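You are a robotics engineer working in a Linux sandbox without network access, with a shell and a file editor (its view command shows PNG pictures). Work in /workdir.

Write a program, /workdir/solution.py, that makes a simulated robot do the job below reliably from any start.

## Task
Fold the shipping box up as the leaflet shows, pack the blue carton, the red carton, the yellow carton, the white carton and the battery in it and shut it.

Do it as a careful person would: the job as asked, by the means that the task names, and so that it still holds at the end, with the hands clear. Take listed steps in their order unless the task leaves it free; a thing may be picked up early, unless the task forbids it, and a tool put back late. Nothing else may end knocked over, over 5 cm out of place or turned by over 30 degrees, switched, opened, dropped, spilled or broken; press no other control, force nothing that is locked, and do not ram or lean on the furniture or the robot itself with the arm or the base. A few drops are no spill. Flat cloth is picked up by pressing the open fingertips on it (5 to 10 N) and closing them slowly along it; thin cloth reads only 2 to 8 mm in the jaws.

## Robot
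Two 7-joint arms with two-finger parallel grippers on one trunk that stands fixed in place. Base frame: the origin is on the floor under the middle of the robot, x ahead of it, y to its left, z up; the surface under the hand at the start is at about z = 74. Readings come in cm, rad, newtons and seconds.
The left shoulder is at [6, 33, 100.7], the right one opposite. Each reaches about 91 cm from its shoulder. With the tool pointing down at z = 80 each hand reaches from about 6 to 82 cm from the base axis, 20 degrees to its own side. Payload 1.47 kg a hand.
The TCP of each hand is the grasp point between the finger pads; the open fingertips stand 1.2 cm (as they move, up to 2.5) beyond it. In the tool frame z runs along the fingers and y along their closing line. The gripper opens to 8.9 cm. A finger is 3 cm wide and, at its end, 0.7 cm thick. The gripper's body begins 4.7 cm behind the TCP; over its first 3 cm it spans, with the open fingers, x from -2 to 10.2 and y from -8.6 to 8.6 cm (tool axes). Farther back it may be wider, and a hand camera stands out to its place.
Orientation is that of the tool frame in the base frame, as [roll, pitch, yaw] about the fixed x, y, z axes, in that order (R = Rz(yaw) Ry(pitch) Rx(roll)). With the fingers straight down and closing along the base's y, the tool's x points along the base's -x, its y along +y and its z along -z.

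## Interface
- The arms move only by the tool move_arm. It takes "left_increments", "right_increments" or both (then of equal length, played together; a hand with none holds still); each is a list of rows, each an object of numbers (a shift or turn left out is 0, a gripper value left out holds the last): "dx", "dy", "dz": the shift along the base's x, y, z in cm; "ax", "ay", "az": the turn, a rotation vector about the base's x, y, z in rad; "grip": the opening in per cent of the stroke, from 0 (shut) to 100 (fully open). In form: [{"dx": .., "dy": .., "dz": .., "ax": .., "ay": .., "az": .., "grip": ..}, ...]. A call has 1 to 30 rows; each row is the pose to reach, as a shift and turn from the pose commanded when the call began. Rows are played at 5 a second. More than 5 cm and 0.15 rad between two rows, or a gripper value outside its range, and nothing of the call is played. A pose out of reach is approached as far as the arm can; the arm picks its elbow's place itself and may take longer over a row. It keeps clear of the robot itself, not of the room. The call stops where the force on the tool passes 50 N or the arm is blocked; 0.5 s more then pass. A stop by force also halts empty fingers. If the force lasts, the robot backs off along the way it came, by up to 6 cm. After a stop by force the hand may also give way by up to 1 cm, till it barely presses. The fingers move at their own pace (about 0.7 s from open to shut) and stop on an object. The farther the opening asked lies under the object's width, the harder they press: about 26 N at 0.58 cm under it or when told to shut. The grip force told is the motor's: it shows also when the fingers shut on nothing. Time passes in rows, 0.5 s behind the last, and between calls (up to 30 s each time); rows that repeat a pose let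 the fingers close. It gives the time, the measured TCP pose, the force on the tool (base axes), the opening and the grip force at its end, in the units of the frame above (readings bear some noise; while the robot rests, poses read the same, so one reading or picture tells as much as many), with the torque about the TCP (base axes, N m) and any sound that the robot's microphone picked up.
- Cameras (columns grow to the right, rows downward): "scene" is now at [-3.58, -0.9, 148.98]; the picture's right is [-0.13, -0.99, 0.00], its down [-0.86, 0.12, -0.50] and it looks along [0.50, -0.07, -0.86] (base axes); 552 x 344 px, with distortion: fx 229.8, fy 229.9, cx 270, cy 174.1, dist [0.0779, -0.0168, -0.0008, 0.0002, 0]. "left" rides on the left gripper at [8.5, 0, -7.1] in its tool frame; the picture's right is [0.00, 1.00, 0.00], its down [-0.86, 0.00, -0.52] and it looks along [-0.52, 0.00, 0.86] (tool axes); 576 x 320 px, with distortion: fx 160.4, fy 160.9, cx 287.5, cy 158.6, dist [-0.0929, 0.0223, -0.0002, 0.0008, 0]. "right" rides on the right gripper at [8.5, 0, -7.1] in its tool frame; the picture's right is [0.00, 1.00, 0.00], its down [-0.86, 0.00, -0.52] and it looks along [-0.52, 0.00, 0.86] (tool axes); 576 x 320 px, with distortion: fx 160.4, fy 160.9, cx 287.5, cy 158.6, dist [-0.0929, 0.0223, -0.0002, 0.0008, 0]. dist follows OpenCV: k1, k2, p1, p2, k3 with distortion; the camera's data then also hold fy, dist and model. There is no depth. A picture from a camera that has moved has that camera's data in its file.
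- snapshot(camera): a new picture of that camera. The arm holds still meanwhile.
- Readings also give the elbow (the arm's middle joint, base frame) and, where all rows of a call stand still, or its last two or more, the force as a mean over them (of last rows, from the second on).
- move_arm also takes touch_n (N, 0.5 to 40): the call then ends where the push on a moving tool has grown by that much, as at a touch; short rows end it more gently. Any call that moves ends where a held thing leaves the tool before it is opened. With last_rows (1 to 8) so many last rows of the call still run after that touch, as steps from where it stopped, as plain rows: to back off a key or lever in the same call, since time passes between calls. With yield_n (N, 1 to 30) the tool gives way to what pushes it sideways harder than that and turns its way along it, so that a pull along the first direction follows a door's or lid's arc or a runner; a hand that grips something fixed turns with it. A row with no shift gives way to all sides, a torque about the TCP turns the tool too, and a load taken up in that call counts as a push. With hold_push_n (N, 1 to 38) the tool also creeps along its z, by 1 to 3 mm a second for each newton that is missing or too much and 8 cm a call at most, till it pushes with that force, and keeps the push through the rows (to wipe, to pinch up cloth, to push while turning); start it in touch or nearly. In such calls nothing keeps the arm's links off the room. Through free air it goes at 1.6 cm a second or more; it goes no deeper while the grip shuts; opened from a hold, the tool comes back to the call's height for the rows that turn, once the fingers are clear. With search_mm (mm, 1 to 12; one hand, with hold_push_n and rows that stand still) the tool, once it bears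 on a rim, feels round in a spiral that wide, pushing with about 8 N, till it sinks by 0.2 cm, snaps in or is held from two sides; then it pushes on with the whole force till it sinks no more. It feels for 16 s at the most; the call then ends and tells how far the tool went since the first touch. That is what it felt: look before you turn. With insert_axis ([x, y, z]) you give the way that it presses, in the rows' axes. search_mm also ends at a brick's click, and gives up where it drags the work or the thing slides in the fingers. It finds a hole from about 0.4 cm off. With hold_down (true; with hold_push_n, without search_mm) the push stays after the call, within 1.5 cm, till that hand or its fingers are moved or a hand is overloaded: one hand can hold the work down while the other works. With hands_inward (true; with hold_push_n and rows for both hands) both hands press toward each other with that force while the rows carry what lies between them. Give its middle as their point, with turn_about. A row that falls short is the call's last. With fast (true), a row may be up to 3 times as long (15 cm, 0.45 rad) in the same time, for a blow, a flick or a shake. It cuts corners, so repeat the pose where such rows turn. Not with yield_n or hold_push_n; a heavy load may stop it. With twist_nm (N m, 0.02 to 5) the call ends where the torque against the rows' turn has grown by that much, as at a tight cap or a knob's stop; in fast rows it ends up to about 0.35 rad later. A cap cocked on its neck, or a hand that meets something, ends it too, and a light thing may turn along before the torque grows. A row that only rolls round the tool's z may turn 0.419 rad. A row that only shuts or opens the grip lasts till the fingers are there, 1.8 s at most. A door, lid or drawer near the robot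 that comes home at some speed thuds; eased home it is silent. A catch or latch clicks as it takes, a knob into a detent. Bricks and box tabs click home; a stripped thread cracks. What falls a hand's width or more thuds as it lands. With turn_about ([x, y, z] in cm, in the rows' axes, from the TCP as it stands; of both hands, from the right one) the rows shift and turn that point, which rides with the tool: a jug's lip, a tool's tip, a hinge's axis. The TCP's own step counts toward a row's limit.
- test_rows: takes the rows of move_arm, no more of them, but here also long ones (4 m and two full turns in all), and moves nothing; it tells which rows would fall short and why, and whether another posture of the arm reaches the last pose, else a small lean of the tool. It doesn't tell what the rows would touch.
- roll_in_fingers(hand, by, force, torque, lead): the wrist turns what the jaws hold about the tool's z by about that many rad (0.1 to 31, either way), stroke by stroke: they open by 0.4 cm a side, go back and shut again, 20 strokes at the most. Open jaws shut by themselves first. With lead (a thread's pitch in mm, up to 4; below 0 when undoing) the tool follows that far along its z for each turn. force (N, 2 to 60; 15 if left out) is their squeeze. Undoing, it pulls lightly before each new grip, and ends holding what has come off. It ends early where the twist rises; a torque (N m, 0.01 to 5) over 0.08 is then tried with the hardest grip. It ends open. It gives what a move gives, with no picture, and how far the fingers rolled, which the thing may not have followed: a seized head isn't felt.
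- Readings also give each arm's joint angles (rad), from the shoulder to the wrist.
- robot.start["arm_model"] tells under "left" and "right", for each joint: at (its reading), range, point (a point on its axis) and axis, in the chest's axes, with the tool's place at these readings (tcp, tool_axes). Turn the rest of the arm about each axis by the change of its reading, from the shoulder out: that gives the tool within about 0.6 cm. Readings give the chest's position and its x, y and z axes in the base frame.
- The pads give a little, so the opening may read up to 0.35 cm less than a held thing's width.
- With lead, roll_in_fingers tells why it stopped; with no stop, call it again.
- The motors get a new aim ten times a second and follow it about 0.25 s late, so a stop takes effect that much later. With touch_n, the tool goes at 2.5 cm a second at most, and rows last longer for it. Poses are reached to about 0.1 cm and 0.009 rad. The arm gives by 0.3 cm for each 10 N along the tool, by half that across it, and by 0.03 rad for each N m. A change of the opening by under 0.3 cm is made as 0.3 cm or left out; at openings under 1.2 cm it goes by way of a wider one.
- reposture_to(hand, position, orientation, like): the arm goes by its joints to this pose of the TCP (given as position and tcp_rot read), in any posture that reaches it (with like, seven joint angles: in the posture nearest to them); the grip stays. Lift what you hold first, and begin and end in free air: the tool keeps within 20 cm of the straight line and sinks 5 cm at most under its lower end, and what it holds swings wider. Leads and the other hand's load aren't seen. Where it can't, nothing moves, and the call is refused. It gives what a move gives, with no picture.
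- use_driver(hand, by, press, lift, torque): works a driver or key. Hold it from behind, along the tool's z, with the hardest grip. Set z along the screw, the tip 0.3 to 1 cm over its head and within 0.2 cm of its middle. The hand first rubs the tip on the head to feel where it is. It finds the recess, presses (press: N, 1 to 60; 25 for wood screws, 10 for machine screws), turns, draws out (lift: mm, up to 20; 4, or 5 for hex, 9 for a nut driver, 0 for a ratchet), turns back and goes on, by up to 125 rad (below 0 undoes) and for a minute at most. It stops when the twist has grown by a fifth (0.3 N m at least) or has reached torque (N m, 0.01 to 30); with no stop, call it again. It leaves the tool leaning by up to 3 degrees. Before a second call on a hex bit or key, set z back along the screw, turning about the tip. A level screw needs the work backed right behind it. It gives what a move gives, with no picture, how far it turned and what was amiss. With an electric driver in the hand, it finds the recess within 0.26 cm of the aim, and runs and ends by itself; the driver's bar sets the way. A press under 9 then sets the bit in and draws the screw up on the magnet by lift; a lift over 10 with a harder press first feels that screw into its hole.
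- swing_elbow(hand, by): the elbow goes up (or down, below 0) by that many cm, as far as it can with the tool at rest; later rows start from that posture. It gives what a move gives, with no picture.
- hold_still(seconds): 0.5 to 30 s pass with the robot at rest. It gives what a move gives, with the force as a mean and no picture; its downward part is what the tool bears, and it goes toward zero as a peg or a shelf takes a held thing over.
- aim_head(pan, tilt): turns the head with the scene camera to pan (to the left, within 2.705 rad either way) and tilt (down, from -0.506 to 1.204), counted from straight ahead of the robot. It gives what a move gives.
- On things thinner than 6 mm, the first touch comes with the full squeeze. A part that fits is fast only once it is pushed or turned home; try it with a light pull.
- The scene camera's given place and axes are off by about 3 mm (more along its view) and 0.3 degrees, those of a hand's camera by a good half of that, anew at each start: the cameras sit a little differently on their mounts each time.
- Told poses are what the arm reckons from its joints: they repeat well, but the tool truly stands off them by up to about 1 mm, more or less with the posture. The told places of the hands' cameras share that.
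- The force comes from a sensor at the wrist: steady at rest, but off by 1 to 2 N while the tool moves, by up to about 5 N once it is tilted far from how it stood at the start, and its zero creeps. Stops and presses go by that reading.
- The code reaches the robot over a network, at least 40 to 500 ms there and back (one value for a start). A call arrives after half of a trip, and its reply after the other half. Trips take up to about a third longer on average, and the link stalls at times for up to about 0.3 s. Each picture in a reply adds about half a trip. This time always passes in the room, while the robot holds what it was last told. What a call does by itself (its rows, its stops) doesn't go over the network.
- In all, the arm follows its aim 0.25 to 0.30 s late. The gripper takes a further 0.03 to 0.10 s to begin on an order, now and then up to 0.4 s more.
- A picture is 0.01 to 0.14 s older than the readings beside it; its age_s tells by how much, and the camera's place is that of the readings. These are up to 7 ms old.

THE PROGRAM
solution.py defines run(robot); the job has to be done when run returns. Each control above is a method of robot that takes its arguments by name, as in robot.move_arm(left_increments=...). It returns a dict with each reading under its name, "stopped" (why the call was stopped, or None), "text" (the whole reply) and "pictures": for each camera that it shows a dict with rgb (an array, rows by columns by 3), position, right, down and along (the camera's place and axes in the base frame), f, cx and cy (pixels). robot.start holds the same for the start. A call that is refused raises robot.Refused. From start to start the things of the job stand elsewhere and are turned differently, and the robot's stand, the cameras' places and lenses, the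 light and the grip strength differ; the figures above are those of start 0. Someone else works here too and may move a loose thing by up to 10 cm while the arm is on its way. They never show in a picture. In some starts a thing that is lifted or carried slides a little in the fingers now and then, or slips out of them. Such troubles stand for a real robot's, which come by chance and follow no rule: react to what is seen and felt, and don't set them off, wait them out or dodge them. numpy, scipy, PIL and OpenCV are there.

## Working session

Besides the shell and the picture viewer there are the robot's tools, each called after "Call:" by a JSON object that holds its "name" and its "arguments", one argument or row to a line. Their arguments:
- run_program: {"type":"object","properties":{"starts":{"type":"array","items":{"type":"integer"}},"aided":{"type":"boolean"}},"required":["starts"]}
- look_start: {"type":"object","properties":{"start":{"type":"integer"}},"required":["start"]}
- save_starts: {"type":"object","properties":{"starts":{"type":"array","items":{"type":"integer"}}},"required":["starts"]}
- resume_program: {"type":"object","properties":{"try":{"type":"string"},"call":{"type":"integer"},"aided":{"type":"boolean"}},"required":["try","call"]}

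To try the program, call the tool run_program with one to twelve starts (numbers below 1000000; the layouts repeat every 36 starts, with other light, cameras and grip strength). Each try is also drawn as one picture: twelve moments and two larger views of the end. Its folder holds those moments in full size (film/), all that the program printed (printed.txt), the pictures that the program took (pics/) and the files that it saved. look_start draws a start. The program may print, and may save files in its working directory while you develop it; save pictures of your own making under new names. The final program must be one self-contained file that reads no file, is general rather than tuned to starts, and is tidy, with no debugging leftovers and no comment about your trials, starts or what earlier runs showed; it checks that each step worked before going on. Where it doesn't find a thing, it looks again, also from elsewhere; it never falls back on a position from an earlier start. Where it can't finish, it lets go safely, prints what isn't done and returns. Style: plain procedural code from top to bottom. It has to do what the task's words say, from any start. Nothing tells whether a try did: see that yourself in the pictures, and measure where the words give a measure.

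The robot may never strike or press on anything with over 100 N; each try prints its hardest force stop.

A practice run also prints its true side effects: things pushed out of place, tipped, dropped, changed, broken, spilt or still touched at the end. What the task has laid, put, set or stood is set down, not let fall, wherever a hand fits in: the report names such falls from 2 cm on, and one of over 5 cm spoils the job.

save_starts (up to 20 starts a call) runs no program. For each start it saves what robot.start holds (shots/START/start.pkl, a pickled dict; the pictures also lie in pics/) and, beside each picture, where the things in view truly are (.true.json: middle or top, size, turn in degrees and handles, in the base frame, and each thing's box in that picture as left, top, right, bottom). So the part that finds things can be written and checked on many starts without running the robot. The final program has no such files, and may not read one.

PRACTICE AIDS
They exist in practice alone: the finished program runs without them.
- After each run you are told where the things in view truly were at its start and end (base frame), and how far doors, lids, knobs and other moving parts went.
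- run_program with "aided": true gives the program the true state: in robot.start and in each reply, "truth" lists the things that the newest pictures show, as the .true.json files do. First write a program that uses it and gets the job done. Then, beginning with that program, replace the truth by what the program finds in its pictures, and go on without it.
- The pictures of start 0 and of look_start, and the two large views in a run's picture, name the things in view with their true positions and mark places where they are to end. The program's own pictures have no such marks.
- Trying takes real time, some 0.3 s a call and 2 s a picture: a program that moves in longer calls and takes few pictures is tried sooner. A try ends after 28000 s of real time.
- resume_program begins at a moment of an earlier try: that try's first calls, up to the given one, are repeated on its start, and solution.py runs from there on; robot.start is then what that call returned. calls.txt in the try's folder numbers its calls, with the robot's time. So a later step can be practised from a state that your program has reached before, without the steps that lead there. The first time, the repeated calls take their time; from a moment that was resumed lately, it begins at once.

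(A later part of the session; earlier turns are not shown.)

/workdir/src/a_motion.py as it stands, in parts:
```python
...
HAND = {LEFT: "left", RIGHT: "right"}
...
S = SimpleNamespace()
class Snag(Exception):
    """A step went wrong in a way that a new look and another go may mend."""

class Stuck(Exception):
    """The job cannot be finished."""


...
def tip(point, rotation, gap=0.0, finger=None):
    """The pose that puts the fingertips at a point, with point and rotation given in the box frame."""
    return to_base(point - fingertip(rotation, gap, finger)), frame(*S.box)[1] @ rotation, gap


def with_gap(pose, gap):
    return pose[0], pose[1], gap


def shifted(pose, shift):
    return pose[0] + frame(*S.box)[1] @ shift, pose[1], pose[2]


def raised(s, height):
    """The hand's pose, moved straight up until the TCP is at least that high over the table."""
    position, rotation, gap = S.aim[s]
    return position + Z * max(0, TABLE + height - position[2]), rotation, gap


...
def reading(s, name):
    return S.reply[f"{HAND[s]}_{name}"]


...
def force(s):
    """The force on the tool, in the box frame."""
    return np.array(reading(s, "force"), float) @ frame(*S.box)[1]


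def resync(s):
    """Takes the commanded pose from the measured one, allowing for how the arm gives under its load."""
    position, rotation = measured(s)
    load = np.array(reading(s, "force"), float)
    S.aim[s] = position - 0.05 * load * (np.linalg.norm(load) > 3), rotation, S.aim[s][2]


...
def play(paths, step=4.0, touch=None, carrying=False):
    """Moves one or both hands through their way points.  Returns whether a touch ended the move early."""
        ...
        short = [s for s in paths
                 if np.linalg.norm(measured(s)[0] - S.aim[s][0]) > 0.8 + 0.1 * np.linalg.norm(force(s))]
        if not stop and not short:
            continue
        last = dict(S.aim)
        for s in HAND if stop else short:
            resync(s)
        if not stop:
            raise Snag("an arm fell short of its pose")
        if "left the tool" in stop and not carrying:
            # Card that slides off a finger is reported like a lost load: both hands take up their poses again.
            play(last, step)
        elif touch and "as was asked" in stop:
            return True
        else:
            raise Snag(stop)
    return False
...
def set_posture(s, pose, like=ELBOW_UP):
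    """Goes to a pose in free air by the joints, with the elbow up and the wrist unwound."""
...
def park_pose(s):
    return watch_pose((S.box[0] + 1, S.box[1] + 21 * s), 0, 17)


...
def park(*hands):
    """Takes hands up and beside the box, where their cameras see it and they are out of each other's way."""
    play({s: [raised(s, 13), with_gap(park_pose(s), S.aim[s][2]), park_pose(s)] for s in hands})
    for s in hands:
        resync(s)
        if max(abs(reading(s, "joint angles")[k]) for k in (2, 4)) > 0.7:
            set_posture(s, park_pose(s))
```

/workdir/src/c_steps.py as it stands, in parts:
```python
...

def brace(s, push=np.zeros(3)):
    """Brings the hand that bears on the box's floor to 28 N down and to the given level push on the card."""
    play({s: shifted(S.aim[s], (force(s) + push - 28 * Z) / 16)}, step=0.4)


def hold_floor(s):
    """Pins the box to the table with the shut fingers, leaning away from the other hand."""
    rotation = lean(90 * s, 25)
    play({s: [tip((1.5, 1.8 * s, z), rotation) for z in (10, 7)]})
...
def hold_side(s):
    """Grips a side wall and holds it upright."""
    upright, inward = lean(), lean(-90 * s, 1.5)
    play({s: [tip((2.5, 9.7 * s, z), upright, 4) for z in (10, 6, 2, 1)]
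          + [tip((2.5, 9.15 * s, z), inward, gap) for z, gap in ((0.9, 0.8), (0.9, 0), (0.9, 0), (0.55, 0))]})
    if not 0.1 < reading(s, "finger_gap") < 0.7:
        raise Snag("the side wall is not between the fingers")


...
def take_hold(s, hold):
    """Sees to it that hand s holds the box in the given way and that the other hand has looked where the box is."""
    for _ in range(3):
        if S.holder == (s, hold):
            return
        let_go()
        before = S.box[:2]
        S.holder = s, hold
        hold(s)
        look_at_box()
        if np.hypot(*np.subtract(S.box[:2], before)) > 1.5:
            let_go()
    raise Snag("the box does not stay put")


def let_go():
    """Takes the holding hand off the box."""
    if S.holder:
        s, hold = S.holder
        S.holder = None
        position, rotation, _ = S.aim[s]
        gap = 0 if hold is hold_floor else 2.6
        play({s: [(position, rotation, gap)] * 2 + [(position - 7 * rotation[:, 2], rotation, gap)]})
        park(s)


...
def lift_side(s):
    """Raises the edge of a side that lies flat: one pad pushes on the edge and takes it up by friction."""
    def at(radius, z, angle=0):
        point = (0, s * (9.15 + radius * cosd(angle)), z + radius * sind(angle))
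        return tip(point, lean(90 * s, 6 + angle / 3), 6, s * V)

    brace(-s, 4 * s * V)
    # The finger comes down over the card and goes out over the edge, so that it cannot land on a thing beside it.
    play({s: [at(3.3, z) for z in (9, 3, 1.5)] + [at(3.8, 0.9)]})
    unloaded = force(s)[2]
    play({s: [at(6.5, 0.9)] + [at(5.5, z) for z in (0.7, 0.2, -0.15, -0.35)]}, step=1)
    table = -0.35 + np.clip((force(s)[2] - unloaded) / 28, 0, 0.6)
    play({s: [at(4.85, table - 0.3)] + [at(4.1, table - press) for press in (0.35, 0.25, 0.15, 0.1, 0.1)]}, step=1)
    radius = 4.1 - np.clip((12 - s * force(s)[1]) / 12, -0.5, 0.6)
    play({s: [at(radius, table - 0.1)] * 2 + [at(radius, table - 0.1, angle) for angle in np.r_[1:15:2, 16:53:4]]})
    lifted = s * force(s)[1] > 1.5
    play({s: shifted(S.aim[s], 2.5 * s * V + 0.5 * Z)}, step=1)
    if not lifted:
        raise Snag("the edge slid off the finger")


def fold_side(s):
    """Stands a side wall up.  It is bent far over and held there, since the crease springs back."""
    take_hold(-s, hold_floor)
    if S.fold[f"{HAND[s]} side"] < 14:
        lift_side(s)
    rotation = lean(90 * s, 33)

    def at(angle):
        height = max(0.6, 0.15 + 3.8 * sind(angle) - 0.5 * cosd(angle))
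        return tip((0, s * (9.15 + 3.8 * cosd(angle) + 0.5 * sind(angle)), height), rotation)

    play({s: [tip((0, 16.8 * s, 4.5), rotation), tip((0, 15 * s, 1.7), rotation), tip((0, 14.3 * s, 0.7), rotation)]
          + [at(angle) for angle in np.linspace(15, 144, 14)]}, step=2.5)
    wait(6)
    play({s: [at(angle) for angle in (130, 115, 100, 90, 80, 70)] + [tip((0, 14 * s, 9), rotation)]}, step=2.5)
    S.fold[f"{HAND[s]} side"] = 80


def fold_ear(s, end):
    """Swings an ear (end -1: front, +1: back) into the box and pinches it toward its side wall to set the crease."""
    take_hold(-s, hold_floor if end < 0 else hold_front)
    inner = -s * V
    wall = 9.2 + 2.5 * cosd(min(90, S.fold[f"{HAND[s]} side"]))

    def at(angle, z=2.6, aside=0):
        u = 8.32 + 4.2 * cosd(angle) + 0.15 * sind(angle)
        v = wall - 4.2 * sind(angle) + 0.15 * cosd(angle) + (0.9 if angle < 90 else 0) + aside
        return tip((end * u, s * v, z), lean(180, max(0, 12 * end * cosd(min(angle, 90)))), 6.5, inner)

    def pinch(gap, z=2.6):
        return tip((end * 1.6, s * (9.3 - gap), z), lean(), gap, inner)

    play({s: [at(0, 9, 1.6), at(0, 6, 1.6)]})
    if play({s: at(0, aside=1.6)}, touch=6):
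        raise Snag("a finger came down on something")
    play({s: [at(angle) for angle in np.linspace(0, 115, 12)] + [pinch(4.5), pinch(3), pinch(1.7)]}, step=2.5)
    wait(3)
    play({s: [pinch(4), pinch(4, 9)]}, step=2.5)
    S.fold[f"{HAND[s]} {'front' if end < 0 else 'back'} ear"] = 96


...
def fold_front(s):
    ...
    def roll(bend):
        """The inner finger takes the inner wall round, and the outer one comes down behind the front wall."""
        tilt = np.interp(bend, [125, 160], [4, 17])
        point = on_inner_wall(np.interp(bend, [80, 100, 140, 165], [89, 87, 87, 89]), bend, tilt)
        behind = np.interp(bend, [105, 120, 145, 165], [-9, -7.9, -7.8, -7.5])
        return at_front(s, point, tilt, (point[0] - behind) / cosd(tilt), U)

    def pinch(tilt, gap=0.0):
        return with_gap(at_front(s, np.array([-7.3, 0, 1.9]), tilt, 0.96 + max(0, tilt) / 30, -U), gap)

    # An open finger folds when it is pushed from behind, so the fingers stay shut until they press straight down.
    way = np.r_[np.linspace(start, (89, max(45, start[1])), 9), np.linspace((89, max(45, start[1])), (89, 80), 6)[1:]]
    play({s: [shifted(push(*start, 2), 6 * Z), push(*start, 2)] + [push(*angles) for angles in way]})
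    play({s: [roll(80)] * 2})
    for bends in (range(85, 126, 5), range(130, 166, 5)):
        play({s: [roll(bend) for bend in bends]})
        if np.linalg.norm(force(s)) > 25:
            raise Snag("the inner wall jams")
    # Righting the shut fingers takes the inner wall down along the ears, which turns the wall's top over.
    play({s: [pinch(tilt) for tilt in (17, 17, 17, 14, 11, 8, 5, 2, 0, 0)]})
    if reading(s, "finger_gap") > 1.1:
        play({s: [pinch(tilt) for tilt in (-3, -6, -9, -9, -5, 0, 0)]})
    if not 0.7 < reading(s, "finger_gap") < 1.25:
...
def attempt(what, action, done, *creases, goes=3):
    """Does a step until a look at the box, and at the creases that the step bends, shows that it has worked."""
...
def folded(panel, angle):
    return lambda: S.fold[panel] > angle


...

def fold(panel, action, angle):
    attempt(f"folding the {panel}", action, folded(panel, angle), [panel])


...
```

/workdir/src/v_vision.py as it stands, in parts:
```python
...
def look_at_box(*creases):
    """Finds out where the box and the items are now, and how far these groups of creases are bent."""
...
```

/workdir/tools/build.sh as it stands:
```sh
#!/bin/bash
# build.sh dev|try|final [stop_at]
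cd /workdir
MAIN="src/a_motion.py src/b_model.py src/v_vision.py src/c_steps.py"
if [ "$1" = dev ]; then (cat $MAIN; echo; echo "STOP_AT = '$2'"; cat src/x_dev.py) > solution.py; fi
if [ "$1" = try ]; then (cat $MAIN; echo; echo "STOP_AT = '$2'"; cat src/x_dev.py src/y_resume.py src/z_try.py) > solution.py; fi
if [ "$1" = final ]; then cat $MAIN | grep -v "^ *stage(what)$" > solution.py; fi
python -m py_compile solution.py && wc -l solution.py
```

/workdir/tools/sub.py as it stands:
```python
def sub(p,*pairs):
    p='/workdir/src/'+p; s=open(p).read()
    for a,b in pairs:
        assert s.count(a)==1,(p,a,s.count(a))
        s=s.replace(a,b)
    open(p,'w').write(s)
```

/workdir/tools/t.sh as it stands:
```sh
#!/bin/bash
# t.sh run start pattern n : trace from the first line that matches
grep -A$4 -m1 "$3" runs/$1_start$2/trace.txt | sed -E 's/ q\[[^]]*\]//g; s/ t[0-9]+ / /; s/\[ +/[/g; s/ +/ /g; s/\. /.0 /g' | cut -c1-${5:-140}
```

```bash
cd /workdir/tools; cat > /tmp/e1.py <<'E'
from sub import sub
sub('c_steps.py',
('''def brace(s, push=np.zeros(3)):
    """Brings the hand that bears on the box's floor to 28 N down and to the given level push on the card."""
    play({s: shifted(S.aim[s], (force(s) + push - 28 * Z) / 16)}, step=0.4)
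''','''def brace(s, push=np.zeros(3)):
    """Brings the hand that bears on the box's floor to 27 N down and to the given level push on the card."""
    for _ in range(3):
        error = force(s) + push - 27 * Z
        if np.linalg.norm(error) < 3:
            return
        play({s: shifted(S.aim[s], error / 18)}, step=0.4)
'''),
('''    play({s: [tip((2.5, 9.7 * s, z), upright, 4) for z in (10, 6, 2, 1)]
          + [tip((2.5, 9.15 * s, z), inward, gap) for z, gap in ((0.9, 0.8), (0.9, 0), (0.9, 0), (0.55, 0))]})
''','''    play({s: [tip((2.5, 9.8 * s, z), upright, 4.6) for z in (10, 6)]})
    if play({s: tip((2.5, 9.8 * s, 3.5), upright, 4.6)}, touch=6):
        raise Snag("the fingers missed the side wall")
    play({s: [tip((2.5, 9.7 * s, z), upright, 4) for z in (2, 1)]
          + [tip((2.5, 9.15 * s, z), inward, gap) for z, gap in ((0.9, 0.8), (0.9, 0), (0.9, 0), (0.55, 0))]})
'''),
('''        let_go()
        before = S.box[:2]
''','''        if S.holder:
            let_go()
            look_at_box()
        before = S.box[:2]
'''),
('''        position, rotation, _ = S.aim[s]
        gap = 0 if hold is hold_floor else 2.6
        play({s: [(position, rotation, gap)] * 2 + [(position - 7 * rotation[:, 2], rotation, gap)]})
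        park(s)
''','''        opened = with_gap(S.aim[s], 0 if hold is hold_floor else 2.6)
        play({s: [opened, opened, shifted(opened, 2 * Z), shifted(opened, 8 * Z)]})
        park(s)
'''),
('''    play({s: [roll(80)] * 2})
''','''    play({s: roll(80)}, step=0.3)
'''),
('''    lifted = s * force(s)[1] > 1.5
    play({s: shifted(S.aim[s], 2.5 * s * V + 0.5 * Z)}, step=1)
''','''    lifted = s * force(s)[1] > 1.5
    play({s: [at(radius, table - 0.1, angle) for angle in (57, 62, 67, 72)]})
    play({s: shifted(S.aim[s], 2.5 * s * V + 0.5 * Z)}, step=1)
'''),
('''    if S.fold[f"{HAND[s]} side"] < 14:''','''    if S.fold[f"{HAND[s]} side"] < 22:'''),
('''    play({s: [pinch(4), pinch(4, 9)]}, step=2.5)
''','''    play({s: [pinch(4)] + [shifted(pinch(5.2, z), 1.2 * s * V) for z in (2.6, 9)]}, step=2.5)
'''),
('''def fold(panel, action, angle):
    attempt(f"folding the {panel}", action, folded(panel, angle), [panel])
''','''def fold(panel, action, angle):
    attempt(f"folding the {panel}", action, folded(panel, angle), [panel], goes=5)
'''),
)
sub('a_motion.py',
('''    play({s: [raised(s, 13), with_gap(park_pose(s), S.aim[s][2]), park_pose(s)] for s in hands})
    for s in hands:
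        resync(s)
        if max(abs(reading(s, "joint angles")[k]) for k in (2, 4)) > 0.7:
            set_posture(s, park_pose(s))
''','''    try:
        play({s: [raised(s, 13), with_gap(park_pose(s), S.aim[s][2]), park_pose(s)] for s in hands})
    except FellShort:
        play({s: with_gap(S.aim[s], 0) for s in hands})
    for s in hands:
        resync(s)
        wound = max(abs(reading(s, "joint angles")[k]) for k in (2, 4)) > 0.7
        if wound or np.linalg.norm(S.aim[s][0] - park_pose(s)[0]) > 1:
            set_posture(s, park_pose(s))
'''),
('''            raise Snag("an arm fell short of its pose")''','''            raise FellShort("an arm fell short of its pose")'''),
('''class Stuck(Exception):''','''class FellShort(Snag):
    """An arm did not get to its pose, though nothing stopped it."""


class Stuck(Exception):'''),
)
E
python /tmp/e1.py; cd ..; tools/build.sh dev; tools/t.sh 059 2 "== folding the left side" 60 160
```

```text
1733 solution.py
# == folding the left side (call 36, t=82)
c37 let_go/864 [1.2 5.1 5.6] g0.00 F[-0.1 0.0 0.2] | [-8.8 -19.3 17.0 ] g0.00 F[-0.0 0.8 -0.2]
c38 park/254 [10.6 18.3 17.1] g0.00 F[-0.1 0.4 -0.2] | [-8.8 -19.3 17.0 ] g0.00 F[-0.2 0.5 -0.8]
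c39 hold_floor/814 [10.6 18.3 17.1] g0.00 F[-0.5 0.4 0.0 ] | [1.5 -1.8 7.0 ] g0.00 F[-0.2 -0.1 -0.5]
c40 hold_floor/815 [10.6 18.3 17.1] g0.00 F[-0.4 0.2 0.1] | [1.6 -1.8 0.5] g0.00 F[-0.4 0.2 2.6]
c41 brace/808 [10.6 18.3 17.1] g0.00 F[-0.5 0.4 -0.1] | [1.6 -1.8 0.3] g0.00 F[-13.0 -2.2 31.7]
# L5 box 40.5 -0.6 28 err -0.05 -0.02 -0.4 rs=79 bat:0.8/74
c44 brace/808 [10.6 17.9 17.1] g0.00 F[-0.4 0.4 -0.1] | [1.7 -2.1 0.3] g0.00 F[5.4 -0.9 19.8]
c45 lift_side/942 [0.0 10.0 1.2] g6.03 F[-0.4 0.4 0.2] | [1.6 -2.1 0.3] g0.00 F[5.9 -1.0 18.8]
c46 lift_side/944 [0.0 11.7 0.4] g6.12 F[-2.4 3.0 9.9] | [1.6 -2.1 0.3] g0.00 F[5.8 -1.0 18.8]
c47 lift_side/946 [0.1 10.7 0.4] g6.24 F[0.2 9.7 7.9] | [1.6 -2.1 0.3] g0.00 F[5.5 -1.3 19.1]
c48 lift_side/948 [-0.1 9.8 3.7] g6.33 F[-1.6 15.5 4.2] | [1.5 -2.3 0.3] g0.00 F[2.2 -4.9 20.9]
c49 lift_side/950 [-0.0 11.3 4.7] g6.03 F[-0.4 0.2 0.0 ] | [1.5 -2.3 0.3] g0.00 F[1.7 -4.7 21.7]
c50 fold_side/966 [-0.1 6.3 2.8] g0.00 F[-0.4 0.3 0.0 ] | [1.5 -2.4 0.3] g0.00 F[1.6 -4.2 21.3]
c51 fold_side/968 [-0.1 6.4 2.8] g0.00 F[-0.6 0.5 0.0 ] | [1.5 -2.3 0.3] g0.00 F[1.4 -4.3 21.5]
c52 fold_side/969 [0.0 14.1 9.1] g0.00 F[-0.4 0.4 -0.1] | [1.5 -2.3 0.3] g0.00 F[1.2 -4.8 21.4]
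c53 park/254 [10.6 18.2 17.0 ] g0.00 F[-0.5 0.4 -0.1] | [1.5 -2.3 0.3] g0.00 F[1.6 -4.0 21.4]
# L6 box 40.5 -0.9 28 err -0.11 0.11 -0.3 ls=16(8) rs=78
# == folding the left side (call 55, t=131)
c56 fold_side/966 [-0.0 6.3 2.8] g0.00 F[-0.8 0.3 -0.2] | [1.7 -2.1 0.3] g0.00 F[1.1 -4.1 22.1]
c57 fold_side/968 [0.0 6.3 2.8] g0.00 F[-0.6 0.4 -0.2] | [1.7 -2.1 0.3] g0.00 F[1.1 -4.4 21.5]
c58 fold_side/969 [-0.0 14.0 9.] g0.00 F[-0.1 0.9 -0.2] | [1.6 -2.1 0.3] g0.00 F[0.8 -5.2 21.8]
c59 park/254 [10.7 18.2 17.0 ] g0.00 F[-0.7 0.5 -0.1] | [1.6 -2.1 0.3] g0.00 F[1.2 -4.0 22.0 ]
# L7 box 40.5 -0.9 28 err -0.07 0.06 -0.1 ls=14(8) rs=78
# q l4:2.6..3.0
# == folding the left side (call 61, t=150)
c62 brace/808 [10.6 18.2 17.0 ] g0.00 F[-0.7 0.4 -0.2] | [1.6 -2.0 0.3] g0.00 F[-2.5 -4.1 28.8]
c63 lift_side/942 [-0.1 9.9 1.2] g6.03 F[-1.0 -0.4 1.2] | [1.6 -2.0 0.3] g0.00 F[-3.2 -4.3 29.9]
c64 lift_side/944 [-0.0 11.6 0.4] g6.15 F[-2.1 3.3 9.8] | [1.6 -2.0 0.3] g0.00 F[-2.1 -3.8 28.6]
c65 lift_side/946 [0.0 10.5 0.4] g6.24 F[0.2 8.0 8.8] | [1.6 -2.0 0.3] g0.00 F[-2.2 -3.9 28.7]
c66 lift_side/948 [-0.0 8.9 3.9] g6.12 F[-0.3 4.7 -0.7] | [1.6 -2.0 0.3] g0.00 F[-2.2 -4.0 28.4]
c67 lift_side/950 [-0.1 11.1 4.5] g6.03 F[-0.6 0.4 -0.1] | [1.6 -2.0 0.3] g0.00 F[-2.7 -4.0 29.2]
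c68 fold_side/966 [-0.0 6.6 2.7] g0.00 F[-0.4 5.3 2.4] | [1.7 -2.0 0.3] g0.00 F[-2.0 -3.8 28.5]
c69 fold_side/968 [-0.0 6.5 2.7] g0.00 F[-0.1 4.8 1.7] | [1.7 -2.0 0.3] g0.00 F[-1.9 -4.0 28.3]
c70 fold_side/969 [-0.1 14.0 9.0 ] g0.00 F[-0.7 0.5 0.1] | [1.6 -2.0 0.3] g0.00 F[-1.6 -4.0 28.3]
c71 park/254 [10.6 18.0 17.0 ] g0.00 F[-0.5 0.4 -0.2] | [1.6 -2.0 0.3] g0.00 F[-1.6 -3.7 28.2]
# L8 box 40.6 -1.0 28 err -0.04 0.02 0.1 ls=79 rs=79
# == folding the left front ear (call 73, t=185)
c74 fold_ear/987 [-12.5 15.6 6.1] g6.51 F[-0.6 0.3 0.0 ] | [1.6 -2.0 0.3] g0.00 F[-2.1 -3.7 29.6]
c75 fold_ear/988 [-12.5 15.6 2.6] g6.51 F[-0.5 0.1 0.0 ] | [1.7 -2.0 0.3] g0.00 F[-1.7 -3.3 28.5]
c76 fold_ear/990 [-1.5 8.5 2.6] g1.68 F[0.8 0.6 0.2] | [1.7 -2.0 0.3] g0.00 F[-0.9 -3.2 28.4]
c77 fold_ear/991 [-1.6 8.5 2.6] g1.71 F[-0.2 0.3 -0.2] | [1.7 -1.9 0.3] g0.00 F[-1.2 -3.3 28.5]
c78 fold_ear/992 [-1.6 7.3 9.0 ] g4.05 F[-0.2 0.2 -0.1] | [1.7 -1.9 0.3] g0.00 F[-1.2 -3.2 28.9]
c79 park/254 [10.8 18.0 17.0 ] g0.00 F[-0.6 0.2 -0.2] | [1.7 -1.9 0.3] g0.00 F[-1.2 -3.3 28.2]
# L9 box 40.5 -1.0 28 err -0.05 0.02 0.1 ls=79 lfe=102(95) rs=80
# == folding the right front ear (call 81, t=205)
c82 let_go/864 [10.8 18.0 17.0 ] g0.00 F[-0.6 0.2 -0.4] | [0.9 -4.7 5.0 ] g0.00 F[0.1 0.4 -0.4]
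c83 park/254 [10.8 18.0 17.0 ] g0.00 F[-0.6 0.3 -0.3] | [-9.1 -19.0 16.9] g0.00 F[0.0 0.4 -0.2]
c84 hold_floor/814 [1.6 1.7 7.0 ] g0.00 F[-0.6 -0.0 0.2] | [-9.1 -19.0 16.9] g0.00 F[0.1 0.4 -0.5]
c85 hold_floor/815 [1.6 1.8 0.5] g0.00 F[-0.9 1.3 2.3] | [-9.1 -19.0 16.9] g0.00 F[0.1 0.6 -0.5]
c86 brace/808 [1.7 1.7 0.4] g0.00 F[-3.7 12.3 34.6] | [-9.1 -19.0 16.9] g0.00 F[0.0 0.4 -0.4]
# L10 box 40.5 -1.4 28 err -0.03 -0.02 -0.0 ls=80 lfe=102(95) rs=76
c89 fold_ear/987 [1.9 2.0 0.4] g0.00 F[-4.2 11.3 34.7] | [-12.5 -15.6 6.0 ] g6.57 F[0.3 0.3 -0.1]
c90 fold_ear/988 [1.9 2.0 0.4] g0.00 F[-3.6 10.4 33.6] | [-12.5 -15.6 2.6] g6.57 F[0.1 0.0 -0.2]
c91 fold_ear/990 [2.0 2.0 0.4] g0.00 F[-3.3 9.5 33.4] | [-1.5 -8.4 2.7] g1.53 F[1.4 -1.3 0.7]
c92 fold_ear/991 [2.0 1.9 0.4] g0.00 F[-3.1 9.1 33.2] | [-1.6 -8.5 2.6] g1.53 F[0.1 -1.4 -1.0 ]
# NOTE c93 fold_ear: stopped in row 4 (left hand): the force on the tool passed its limit at 50 N (the readings are from after the stop)
c93 fold_ear/992 [1.9 2.0 0.5] g0.00 F[-0.9 1.3 4.0 ] | [-1.2 -7.3 4.7] g4.05 F[1.8 -0.5 7.6]
# folding the right front ear: stopped in row 4 (left hand): the force on the tool passed its limit at 50 N (the readings are from after the stop); the commande
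c94 back_off/1532 [1.9 1.9 0.5] g0.00 F[-0.8 0.9 3.9] | [-1.9 -7.4 12.5] g6.09 F[-0.3 0.3 -0.6]
c95 back_off/1532 [1.9 1.9 0.5] g0.00 F[-0.6 0.6 3.6] | [-1.9 -7.4 16.5] g8.07 F[-0.0 0.4 -0.6]Traceback (most recent call last):
  File "/tmp/e1.py", line 1, in <module>
    from sub import sub
ModuleNotFoundError: No module named 'sub'
```

```bash
cd /workdir/tools; PYTHONPATH=. python /tmp/e1.py; cd ..; tools/build.sh dev; grep -n "FellShort" solution.py
```

```text
1750 solution.py
41:class FellShort(Snag):
217:            raise FellShort("an arm fell short of its pose")
260:    except FellShort:
```

Call:
{"name": "run_program", "arguments": {
  "starts": [34,7,4,16,25,11,32,2,17,33,10,35],
  "aided": true
}}

```text
start 34: the program ran to its end; ended at 740 s after 373 calls; force stops 0; side effects: none; picture: runs/063_start34/film.png
truly, at the start (base frame, cm): shipping box middle [50.3, 6.3, 74.1], turned -124.0 degrees; carton middle [34.9, -18.2, 75.0], turned 128.0 degrees; shipping box inside top [50.5, 6.2, 74.3], turned -124.0 degrees; carton middle [65.3, 34.6, 75.0], turned 140.0 degrees; carton middle [52.9, -19.0, 74.9], turned 106.0 degrees; carton middle [57.8, 25.0, 75.0], turned 78.0 degrees; battery middle [32.6, 17.7, 74.8], turned -117.0 degrees; shipping box right back ear middle [51.8, -8.6, 74.1], turned to 0.0 degrees (shut 90.0, open 0.0); shipping box right side middle [43.8, -3.3, 74.1], turned to 0.0 degrees (shut 90.0, open 0.0); shipping box right lid wing middle [60.1, -13.0, 74.1], turned to 0.0 degrees (shut 90.0, open 0.0); shipping box right front ear middle [35.8, 2.2, 74.1], turned to -0.0 degrees (shut 90.0, open 0.0); polish bottle middle [39.2, 42.0, 78.4], turned -90.0 degrees; shipping box back wall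 middle [58.3, 1.0, 74.1], turned to -0.0 degrees (shut 90.0, open 0.0); shipping box left front ear middle [48.7, 21.4, 74.1], turned to -0.0 degrees (shut 90.0, open 0.0); shipping box lid middle [65.8, -4.1, 74.1], turned to -0.0 degrees (shut 90.0, open 0.0); shipping box inner wall middle [37.9, 14.7, 74.1], turned to 0.0 degrees (shut 90.0, open 0.0)
truly, at the end (base frame, cm): shipping box inside top [41.1, 0.6, 74.3], turned -95.0 degrees; shipping box left side middle [41.8, 9.7, 76.6], turned to 89.7 degrees (shut 90.0, open 0.0); shipping box left lid wing middle [42.0, 9.3, 76.8], turned to 87.8 degrees (shut 90.0, open 0.0); shipping box right side middle [40.1, -8.5, 76.6], turned to 90.0 degrees (shut 90.0, open 0.0); shipping box right lid wing middle [40.4, -8.1, 76.8], turned to 87.8 degrees (shut 90.0, open 0.0); shipping box lid middle [41.4, 0.6, 78.6], turned to 92.1 degrees (shut 90.0, open 0.0); polish bottle middle [39.2, 42.0, 78.4], turned -90.0 degrees; shipping box wall top middle [34.2, 1.3, 79.0], turned to 79.9 degrees (shut 90.0, open 0.0); shipping box inner wall middle [34.5, 1.2, 76.7], turned to 99.2 degrees (shut 90.0, open 0.0); shipping box front wall middle [33.8, 1.3, 76.6], turned to 89.5 degrees (shut 90.0, open 0.0); shipping box back wall middle [48.1, 0.0, 76.6], turned to 90.6 degrees (shut 90.0, open 0.0); pick tin middle [32.2, 45.5, 75.4], turned -90.0 degrees; oil bottle middle [39.2, 48.5, 77.8], turned -90.0 degrees; duster middle [54.8, 46.1, 76.0], its own corners [[48.4, 53.3, 76.8], [53.5, 45.3, 74.1], [51.9, 40.9, 75.9], [60.0, 54.0, 74.1]], 26% lying open; lube bottle middle [39.2, 54.5, 77.0], turned -90.0 degrees; fret eraser middle [32.2, 53.5, 75.5], turned 0.0 degrees
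truly, parts that move: shipping box right back ear turns from 90 (shut) to 0 (open) degrees: 0 at the start, -3.5 to 166.3 on the way, 95.4 at the end; shipping box right side turns from 90 (shut) to 0 (open) degrees: 0 at the start, 0 to 136.2 on the way, 90 at the end; shipping box right lid wing turns from 90 (shut) to 0 (open) degrees: 0 at the start, 0 to 103.4 on the way, 87.8 at the end; shipping box right front ear turns from 90 (shut) to 0 (open) degrees: -0 at the start, -3.5 to 168.4 on the way, 89.6 at the end; shipping box back wall turns from 90 (shut) to 0 (open) degrees: -0 at the start, -1.7 to 90.7 on the way, 90.6 at the end; shipping box left front ear turns from 90 (shut) to 0 (open) degrees: -0 at the start, -2 to 166.2 on the way, 89.6 at the end; shipping box lid turns from 90 (shut) to 0 (open) degrees: -0 at the start, -2.1 to 92.2 on the way, 92.1 at the end; shipping box inner wall turns from 90 (shut) to 0 (open) degrees: 0 at the start, 0 to 124.2 on the way, 99.2 at the end
Not finished: gave up at tucking in the flap.

start 7: the program ran to its end; ended at 693 s after 337 calls; force stops 0; side effects: none; picture: runs/063_start7/film.png
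truly, at the start (base frame, cm): shipping box middle [49.6, 9.2, 74.1], turned -61.0 degrees; carton middle [41.6, -10.6, 75.0], turned 95.0 degrees; shipping box inside top [49.8, 9.3, 74.3], turned -61.0 degrees; carton middle [53.6, 40.9, 75.0], turned 24.0 degrees; carton middle [55.4, -10.4, 74.9], turned -123.0 degrees; carton middle [50.1, 32.5, 75.0], turned 30.0 degrees; battery middle [39.6, 32.9, 74.8], turned -67.0 degrees; shipping box right front ear middle [46.6, -5.6, 74.1], turned to -0.0 degrees (shut 90.0, open 0.0); shipping box right side middle [55.2, -0.9, 74.1], turned to 0.0 degrees (shut 90.0, open 0.0); shipping box front wall middle [41.2, 4.6, 74.1], turned to -0.0 degrees (shut 90.0, open 0.0); shipping box wall top middle [38.8, 3.3, 74.1], turned to -0.0 degrees (shut 90.0, open 0.0); shipping box inner wall middle [36.5, 2.0, 74.1], turned to 0.0 degrees (shut 90.0, open 0.0); polish bottle middle [44.2, 47.0, 78.4], turned -90.0 degrees; shipping box right back ear middle [63.5, 3.7, 74.1], turned to 0.0 degrees (shut 90.0, open 0.0); shipping box back wall middle [58.0, 13.8, 74.1], turned to -0.0 degrees (shut 90.0, open 0.0); shipping box left front ear middle [35.5, 14.7, 74.1], turned to -0.0 degrees (shut 90.0, open 0.0)
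truly, at the end (base frame, cm): shipping box inside top [42.0, 0.0, 74.3], turned -91.0 degrees; shipping box left lid wing middle [42.1, 8.8, 77.0], turned to 87.7 degrees (shut 90.0, open 0.0); shipping box right lid wing middle [41.9, -8.7, 77.0], turned to 87.7 degrees (shut 90.0, open 0.0); shipping box left side middle [42.0, 9.2, 76.6], turned to 89.4 degrees (shut 90.0, open 0.0); shipping box right side middle [41.8, -9.1, 76.6], turned to 89.4 degrees (shut 90.0, open 0.0); shipping box lid middle [42.3, 0.0, 78.8], turned to 90.6 degrees (shut 90.0, open 0.0); shipping box wall top middle [35.0, 0.1, 79.0], turned to 80.1 degrees (shut 90.0, open 0.0); shipping box inner wall middle [35.4, 0.1, 76.7], turned to 98.9 degrees (shut 90.0, open 0.0); shipping box back wall middle [49.0, -0.1, 76.6], turned to 90.7 degrees (shut 90.0, open 0.0); shipping box front wall middle [34.7, 0.1, 76.6], turned to 89.5 degrees (shut 90.0, open 0.0); polish bottle middle [44.2, 47.0, 78.4], turned -90.0 degrees; pick tin middle [37.2, 50.5, 75.4], turned -90.0 degrees; oil bottle middle [44.2, 53.5, 77.8], turned -90.0 degrees; duster middle [59.8, 51.1, 76.0], its own corners [[53.3, 58.3, 76.8], [58.5, 50.3, 74.1], [56.8, 45.9, 75.9], [65.0, 59.0, 74.1]], 26% lying open; fret eraser middle [37.2, 58.5, 75.5], turned 0.0 degrees; lube bottle middle [44.2, 59.5, 77.0], turned -90.0 degrees
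truly, parts that move: shipping box right front ear turns from 90 (shut) to 0 (open) degrees: -0 at the start, -2 to 168 on the way, 89.6 at the end; shipping box right side turns from 90 (shut) to 0 (open) degrees: 0 at the start, 0 to 135.3 on the way, 89.4 at the end; shipping box front wall turns from 90 (shut) to 0 (open) degrees: -0 at the start, -0 to 91.3 on the way, 89.5 at the end; shipping box wall top turns from 90 (shut) to 0 (open) degrees: -0 at the start, -0 to 89.1 on the way, 80.1 at the end; shipping box inner wall turns from 90 (shut) to 0 (open) degrees: 0 at the start, 0 to 124.8 on the way, 98.9 at the end; shipping box right back ear turns from 90 (shut) to 0 (open) degrees: 0 at the start, -1.9 to 167.3 on the way, 95.8 at the end; shipping box back wall turns from 90 (shut) to 0 (open) degrees: -0 at the start, -1.5 to 90.7 on the way, 90.7 at the end; shipping box left front ear turns from 90 (shut) to 0 (open) degrees: -0 at the start, -3.1 to 166.8 on the way, 89.6 at the end
Done: the box is folded, packed and shut.

start 4: the program ran to its end; ended at 686 s after 338 calls; force stops 0; side effects: none; picture: runs/063_start4/film.png
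truly, at the start (base frame, cm): shipping box middle [50.5, 5.5, 74.1], turned -96.0 degrees; carton middle [39.4, -18.0, 75.0], turned 141.0 degrees; shipping box inside top [50.7, 5.5, 74.3], turned -96.0 degrees; carton middle [46.9, 24.8, 75.0], turned 111.0 degrees; carton middle [54.6, -16.5, 74.9], turned 132.0 degrees; carton middle [62.0, 25.3, 75.0], turned -123.0 degrees; battery middle [72.9, 24.0, 74.8], turned -154.0 degrees; shipping box right side middle [49.3, -6.0, 74.1], turned to 0.0 degrees (shut 90.0, open 0.0); shipping box right front ear middle [39.6, -5.0, 74.1], turned to -0.0 degrees (shut 90.0, open 0.0); shipping box right back ear middle [58.8, -6.9, 74.1], turned to 0.0 degrees (shut 90.0, open 0.0); polish bottle middle [39.2, 37.0, 78.4], turned -90.0 degrees; shipping box left front ear middle [42.0, 18.0, 74.1], turned to -0.0 degrees (shut 90.0, open 0.0); shipping box front wall middle [41.0, 6.5, 74.1], turned to -0.0 degrees (shut 90.0, open 0.0); shipping box left side middle [51.7, 17.0, 74.1], turned to 0.0 degrees (shut 90.0, open 0.0); shipping box wall top middle [38.2, 6.8, 74.1], turned to -0.0 degrees (shut 90.0, open 0.0); shipping box inner wall middle [35.6, 7.1, 74.1], turned to 0.0 degrees (shut 90.0, open 0.0)
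truly, at the end (base frame, cm): shipping box inside top [42.3, 0.1, 74.3], turned -91.0 degrees; shipping box left lid wing middle [42.4, 8.8, 77.0], turned to 87.8 degrees (shut 90.0, open 0.0); shipping box right lid wing middle [42.3, -8.7, 77.0], turned to 87.8 degrees (shut 90.0, open 0.0); shipping box left side middle [42.2, 9.2, 76.6], turned to 89.6 degrees (shut 90.0, open 0.0); shipping box right side middle [42.1, -9.1, 76.6], turned to 89.7 degrees (shut 90.0, open 0.0); polish bottle middle [39.2, 37.0, 78.4], turned -90.0 degrees; shipping box lid middle [42.6, 0.0, 78.8], turned to 90.7 degrees (shut 90.0, open 0.0); shipping box wall top middle [35.3, 0.1, 79.0], turned to 80.4 degrees (shut 90.0, open 0.0); shipping box inner wall middle [35.7, 0.1, 76.7], turned to 98.6 degrees (shut 90.0, open 0.0); shipping box back wall middle [49.3, 0.0, 76.6], turned to 90.5 degrees (shut 90.0, open 0.0); oil bottle middle [39.2, 43.5, 77.8], turned -90.0 degrees; shipping box front wall middle [35.0, 0.1, 76.6], turned to 89.5 degrees (shut 90.0, open 0.0); pick tin middle [32.2, 40.5, 75.4], turned -90.0 degrees; duster middle [54.8, 41.1, 76.0], its own corners [[48.4, 48.3, 76.8], [53.5, 40.3, 74.1], [51.8, 35.9, 75.9], [60.0, 49.0, 74.1]], 26% lying open; lube bottle middle [39.2, 49.5, 77.0], turned -90.0 degrees; fret eraser middle [32.2, 48.5, 75.5], turned 0.0 degrees
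truly, parts that move: shipping box right side turns from 90 (shut) to 0 (open) degrees: 0 at the start, 0 to 134.4 on the way, 89.7 at the end; shipping box right front ear turns from 90 (shut) to 0 (open) degrees: -0 at the start, -0.5 to 166.5 on the way, 89.6 at the end; shipping box right back ear turns from 90 (shut) to 0 (open) degrees: 0 at the start, -0.5 to 165.6 on the way, 95.2 at the end; shipping box left front ear turns from 90 (shut) to 0 (open) degrees: -0 at the start, -1.6 to 166.2 on the way, 89.6 at the end; shipping box front wall turns from 90 (shut) to 0 (open) degrees: -0 at the start, -0 to 91.3 on the way, 89.5 at the end; shipping box left side turns from 90 (shut) to 0 (open) degrees: 0 at the start, 0 to 135.1 on the way, 89.6 at the end; shipping box wall top turns from 90 (shut) to 0 (open) degrees: -0 at the start, -0 to 89.6 on the way, 80.4 at the end; shipping box inner wall turns from 90 (shut) to 0 (open) degrees: 0 at the start, 0 to 122.3 on the way, 98.6 at the end
Done: the box is folded, packed and shut.

start 16: the program ran to its end; ended at 382 s after 193 calls; force stops 0; side effects: none; picture: runs/063_start16/film.png
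truly, at the start (base frame, cm): shipping box middle [61.1, -19.6, 74.1], turned -98.0 degrees; carton middle [47.2, -36.5, 75.0], turned -163.0 degrees; shipping box inside top [61.3, -19.6, 74.3], turned -98.0 degrees; carton middle [58.4, 5.7, 75.0], turned -1.0 degrees; carton middle [64.0, -38.1, 74.9], turned -13.0 degrees; carton middle [62.8, 16.4, 75.0], turned -34.0 degrees; battery middle [72.4, 9.0, 74.8], turned -35.0 degrees; shipping box inner wall middle [46.2, -17.5, 74.1], turned to 0.0 degrees (shut 90.0, open 0.0); shipping box right front ear middle [49.8, -29.7, 74.1], turned to -0.0 degrees (shut 90.0, open 0.0); shipping box wall top middle [48.9, -17.9, 74.1], turned to -0.0 degrees (shut 90.0, open 0.0); shipping box front wall middle [51.6, -18.3, 74.1], turned to -0.0 degrees (shut 90.0, open 0.0); shipping box left front ear middle [53.1, -6.8, 74.1], turned to -0.0 degrees (shut 90.0, open 0.0); polish bottle middle [49.2, 27.0, 78.4], turned -90.0 degrees; shipping box right side middle [59.5, -31.1, 74.1], turned to 0.0 degrees (shut 90.0, open 0.0); pick tin middle [42.2, 30.5, 75.4], turned -90.0 degrees; shipping box left side middle [62.7, -8.1, 74.1], turned to 0.0 degrees (shut 90.0, open 0.0)
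truly, at the end (base frame, cm): shipping box middle [60.9, -19.3, 74.1], turned -99.0 degrees; carton middle [47.2, -36.5, 75.0], turned -163.0 degrees; shipping box inside top [61.0, -19.4, 74.3], turned -99.0 degrees; carton middle [58.4, 5.7, 75.0], turned -1.0 degrees; carton middle [70.1, -37.5, 74.9], turned -11.0 degrees; carton middle [62.8, 16.4, 75.0], turned -34.0 degrees; battery middle [72.4, 9.0, 74.8], turned -35.0 degrees; shipping box left side middle [62.4, -9.8, 76.5], turned to 77.7 degrees (shut 90.0, open 0.0); shipping box right side middle [59.3, -28.8, 76.5], turned to 79.0 degrees (shut 90.0, open 0.0); shipping box right back ear middle [68.7, -30.4, 76.5], turned to -0.9 degrees (shut 90.0, open 0.0); shipping box left front ear middle [55.6, -11.6, 77.1], turned to 97.3 degrees (shut 90.0, open 0.0); shipping box right front ear middle [53.4, -25.0, 77.1], turned to 96.9 degrees (shut 90.0, open 0.0); shipping box left back ear middle [71.8, -11.3, 76.5], turned to -0.9 degrees (shut 90.0, open 0.0); shipping box inner wall middle [50.2, -17.6, 79.7], turned to 70.0 degrees (shut 90.0, open 0.0); shipping box right lid wing middle [77.8, -32.8, 74.2], turned to 0.8 degrees (shut 90.0, open 0.0); shipping box wall top middle [49.7, -17.5, 77.3], turned to 1.2 degrees (shut 90.0, open 0.0)
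truly, parts that move: shipping box inner wall turns from 90 (shut) to 0 (open) degrees: 0 at the start, 0 to 116.4 on the way, 70 at the end; shipping box right front ear turns from 90 (shut) to 0 (open) degrees: -0 at the start, -1.1 to 167.2 on the way, 96.9 at the end; shipping box wall top turns from 90 (shut) to 0 (open) degrees: -0 at the start, -3.4 to 14.6 on the way, 1.2 at the end; shipping box front wall turns from 90 (shut) to 0 (open) degrees: -0 at the start, -0 to 91.3 on the way, 37.5 at the end; shipping box left front ear turns from 90 (shut) to 0 (open) degrees: -0 at the start, -1.1 to 166.1 on the way, 97.3 at the end; shipping box right side turns from 90 (shut) to 0 (open) degrees: 0 at the start, 0 to 134.8 on the way, 79 at the end; shipping box left side turns from 90 (shut) to 0 (open) degrees: 0 at the start, 0 to 134.8 on the way, 77.7 at the end; shipping box left back ear turns from 90 (shut) to 0 (open) degrees: 0 at the start, -1.1 to 0.1 on the way, -0.9 at the end
Not finished: gave up at locking the front wall.

start 25: the program ran to its end; ended at 643 s after 333 calls; force stops 0; side effects: none; picture: runs/063_start25/film.png
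truly, at the start (base frame, cm): shipping box middle [51.0, -5.0, 74.1], turned -129.0 degrees; carton middle [42.9, -26.2, 75.0], turned -157.0 degrees; shipping box inside top [51.1, -5.1, 74.3], turned -129.0 degrees; carton middle [56.3, 17.3, 75.0], turned -71.0 degrees; carton middle [65.5, -37.3, 74.9], turned -112.0 degrees; carton middle [66.7, 11.2, 75.0], turned -55.0 degrees; battery middle [40.5, 22.6, 74.8], turned -14.0 degrees; shipping box right back ear middle [51.0, -19.9, 74.1], turned to 0.0 degrees (shut 90.0, open 0.0); polish bottle middle [44.2, 32.0, 78.4], turned -90.0 degrees; shipping box right side middle [43.6, -13.9, 74.1], turned to 0.0 degrees (shut 90.0, open 0.0); shipping box left front ear middle [50.8, 10.2, 74.1], turned to -0.0 degrees (shut 90.0, open 0.0); shipping box inner wall middle [39.4, 4.6, 74.1], turned to 0.0 degrees (shut 90.0, open 0.0); shipping box wall top middle [41.5, 2.9, 74.1], turned to -0.0 degrees (shut 90.0, open 0.0); shipping box right lid wing middle [58.9, -25.1, 74.1], turned to 0.0 degrees (shut 90.0, open 0.0); shipping box front wall middle [43.6, 1.1, 74.1], turned to -0.0 degrees (shut 90.0, open 0.0); shipping box right front ear middle [36.1, -7.7, 74.1], turned to -0.0 degrees (shut 90.0, open 0.0)
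truly, at the end (base frame, cm): shipping box inside top [42.4, 0.0, 74.3], turned -90.0 degrees; polish bottle middle [44.2, 32.0, 78.4], turned -90.0 degrees; shipping box left lid wing middle [42.5, 8.7, 77.0], turned to 87.8 degrees (shut 90.0, open 0.0); shipping box right lid wing middle [42.4, -8.8, 77.0], turned to 87.7 degrees (shut 90.0, open 0.0); shipping box left side middle [42.3, 9.1, 76.6], turned to 89.7 degrees (shut 90.0, open 0.0); shipping box right side middle [42.2, -9.2, 76.6], turned to 89.5 degrees (shut 90.0, open 0.0); pick tin middle [37.2, 35.5, 75.4], turned -90.0 degrees; oil bottle middle [44.2, 38.5, 77.8], turned -90.0 degrees; shipping box lid middle [42.7, 0.0, 78.8], turned to 90.7 degrees (shut 90.0, open 0.0); shipping box wall top middle [35.4, 0.0, 79.0], turned to 78.4 degrees (shut 90.0, open 0.0); shipping box inner wall middle [35.8, 0.0, 76.7], turned to 100.6 degrees (shut 90.0, open 0.0); shipping box back wall middle [49.4, -0.1, 76.6], turned to 90.7 degrees (shut 90.0, open 0.0); shipping box front wall middle [35.1, 0.0, 76.6], turned to 89.5 degrees (shut 90.0, open 0.0); duster middle [59.8, 36.1, 76.0], its own corners [[53.4, 43.3, 76.8], [58.5, 35.3, 74.1], [56.8, 30.9, 75.9], [65.0, 44.0, 74.1]], 26% lying open; lube bottle middle [44.2, 44.5, 77.0], turned -90.0 degrees; fret eraser middle [37.2, 43.5, 75.5], turned 0.0 degrees
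truly, parts that move: shipping box right back ear turns from 90 (shut) to 0 (open) degrees: 0 at the start, -0.1 to 168.2 on the way, 94.8 at the end; shipping box right side turns from 90 (shut) to 0 (open) degrees: 0 at the start, 0 to 132.2 on the way, 89.5 at the end; shipping box left front ear turns from 90 (shut) to 0 (open) degrees: -0 at the start, -1.2 to 166.3 on the way, 89.6 at the end; shipping box inner wall turns from 90 (shut) to 0 (open) degrees: 0 at the start, 0 to 124.8 on the way, 100.6 at the end; shipping box wall top turns from 90 (shut) to 0 (open) degrees: -0 at the start, -0 to 86.9 on the way, 78.4 at the end; shipping box right lid wing turns from 90 (shut) to 0 (open) degrees: 0 at the start, 0 to 103.3 on the way, 87.7 at the end; shipping box front wall turns from 90 (shut) to 0 (open) degrees: -0 at the start, -0 to 91.3 on the way, 89.5 at the end; shipping box right front ear turns from 90 (shut) to 0 (open) degrees: -0 at the start, -0.2 to 166.2 on the way, 89.6 at the end
Done: the box is folded, packed and shut.

start 11: the program ran to its end; ended at 691 s after 331 calls; force stops 0; side effects: none; picture: runs/063_start11/film.png
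truly, at the start (base frame, cm): shipping box middle [57.5, -1.7, 74.1], turned -91.0 degrees; carton middle [50.5, -20.9, 75.0], turned -176.0 degrees; shipping box inside top [57.7, -1.7, 74.3], turned -91.0 degrees; carton middle [45.0, 17.7, 75.0], turned -104.0 degrees; carton middle [66.1, -21.8, 74.9], turned 81.0 degrees; carton middle [46.5, 26.3, 75.0], turned 8.0 degrees; battery middle [71.6, 15.9, 74.8], turned 138.0 degrees; shipping box right front ear middle [47.7, -13.2, 74.1], turned to -0.0 degrees (shut 90.0, open 0.0); shipping box right side middle [57.4, -13.3, 74.1], turned to 0.0 degrees (shut 90.0, open 0.0); shipping box wall top middle [45.2, -1.6, 74.1], turned to -0.0 degrees (shut 90.0, open 0.0); shipping box front wall middle [48.0, -1.6, 74.1], turned to -0.0 degrees (shut 90.0, open 0.0); shipping box inner wall middle [42.5, -1.6, 74.1], turned to 0.0 degrees (shut 90.0, open 0.0); shipping box left front ear middle [47.9, 9.9, 74.1], turned to -0.0 degrees (shut 90.0, open 0.0); shipping box right back ear middle [66.9, -13.4, 74.1], turned to 0.0 degrees (shut 90.0, open 0.0); polish bottle middle [49.2, 37.0, 78.4], turned -90.0 degrees; shipping box left side middle [57.7, 9.8, 74.1], turned to 0.0 degrees (shut 90.0, open 0.0)
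truly, at the end (base frame, cm): shipping box inside top [45.6, -1.6, 74.3], turned -90.0 degrees; shipping box right lid wing middle [45.6, -10.4, 76.9], turned to 87.8 degrees (shut 90.0, open 0.0); shipping box left lid wing middle [45.7, 7.2, 76.9], turned to 87.8 degrees (shut 90.0, open 0.0); shipping box right side middle [45.4, -10.8, 76.6], turned to 89.8 degrees (shut 90.0, open 0.0); shipping box left side middle [45.5, 7.5, 76.6], turned to 90.0 degrees (shut 90.0, open 0.0); polish bottle middle [49.2, 37.0, 78.4], turned -90.0 degrees; shipping box lid middle [45.9, -1.6, 78.8], turned to 90.9 degrees (shut 90.0, open 0.0); shipping box wall top middle [38.6, -1.5, 79.0], turned to 80.0 degrees (shut 90.0, open 0.0); shipping box back wall middle [52.6, -1.7, 76.6], turned to 90.7 degrees (shut 90.0, open 0.0); shipping box inner wall middle [39.0, -1.5, 76.7], turned to 99.0 degrees (shut 90.0, open 0.0); shipping box front wall middle [38.3, -1.5, 76.6], turned to 89.5 degrees (shut 90.0, open 0.0); pick tin middle [42.2, 40.5, 75.4], turned -90.0 degrees; oil bottle middle [49.2, 43.5, 77.8], turned -90.0 degrees; duster middle [64.8, 41.1, 76.0], its own corners [[58.4, 48.3, 76.8], [63.5, 40.3, 74.1], [61.8, 36.0, 75.9], [70.0, 49.0, 74.1]], 26% lying open; fret eraser middle [42.2, 48.5, 75.5], turned 0.0 degrees; lube bottle middle [49.2, 49.5, 77.0], turned -90.0 degrees
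truly, parts that move: shipping box right front ear turns from 90 (shut) to 0 (open) degrees: -0 at the start, -3.3 to 166.3 on the way, 89.6 at the end; shipping box right side turns from 90 (shut) to 0 (open) degrees: 0 at the start, 0 to 136.1 on the way, 89.8 at the end; shipping box wall top turns from 90 (shut) to 0 (open) degrees: -0 at the start, -0 to 87.6 on the way, 80 at the end; shipping box front wall turns from 90 (shut) to 0 (open) degrees: -0 at the start, -0 to 91.3 on the way, 89.5 at the end; shipping box inner wall turns from 90 (shut) to 0 (open) degrees: 0 at the start, 0 to 125.2 on the way, 99 at the end; shipping box left front ear turns from 90 (shut) to 0 (open) degrees: -0 at the start, -1.3 to 168.7 on the way, 89.6 at the end; shipping box right back ear turns from 90 (shut) to 0 (open) degrees: 0 at the start, -3.3 to 167.1 on the way, 96.1 at the end; shipping box left side turns from 90 (shut) to 0 (open) degrees: 0 at the start, 0 to 134.9 on the way, 90 at the end
Done: the box is folded, packed and shut.

start 32: the program ran to its end; ended at 743 s after 336 calls; force stops 0; side effects: none; picture: runs/063_start32/film.png
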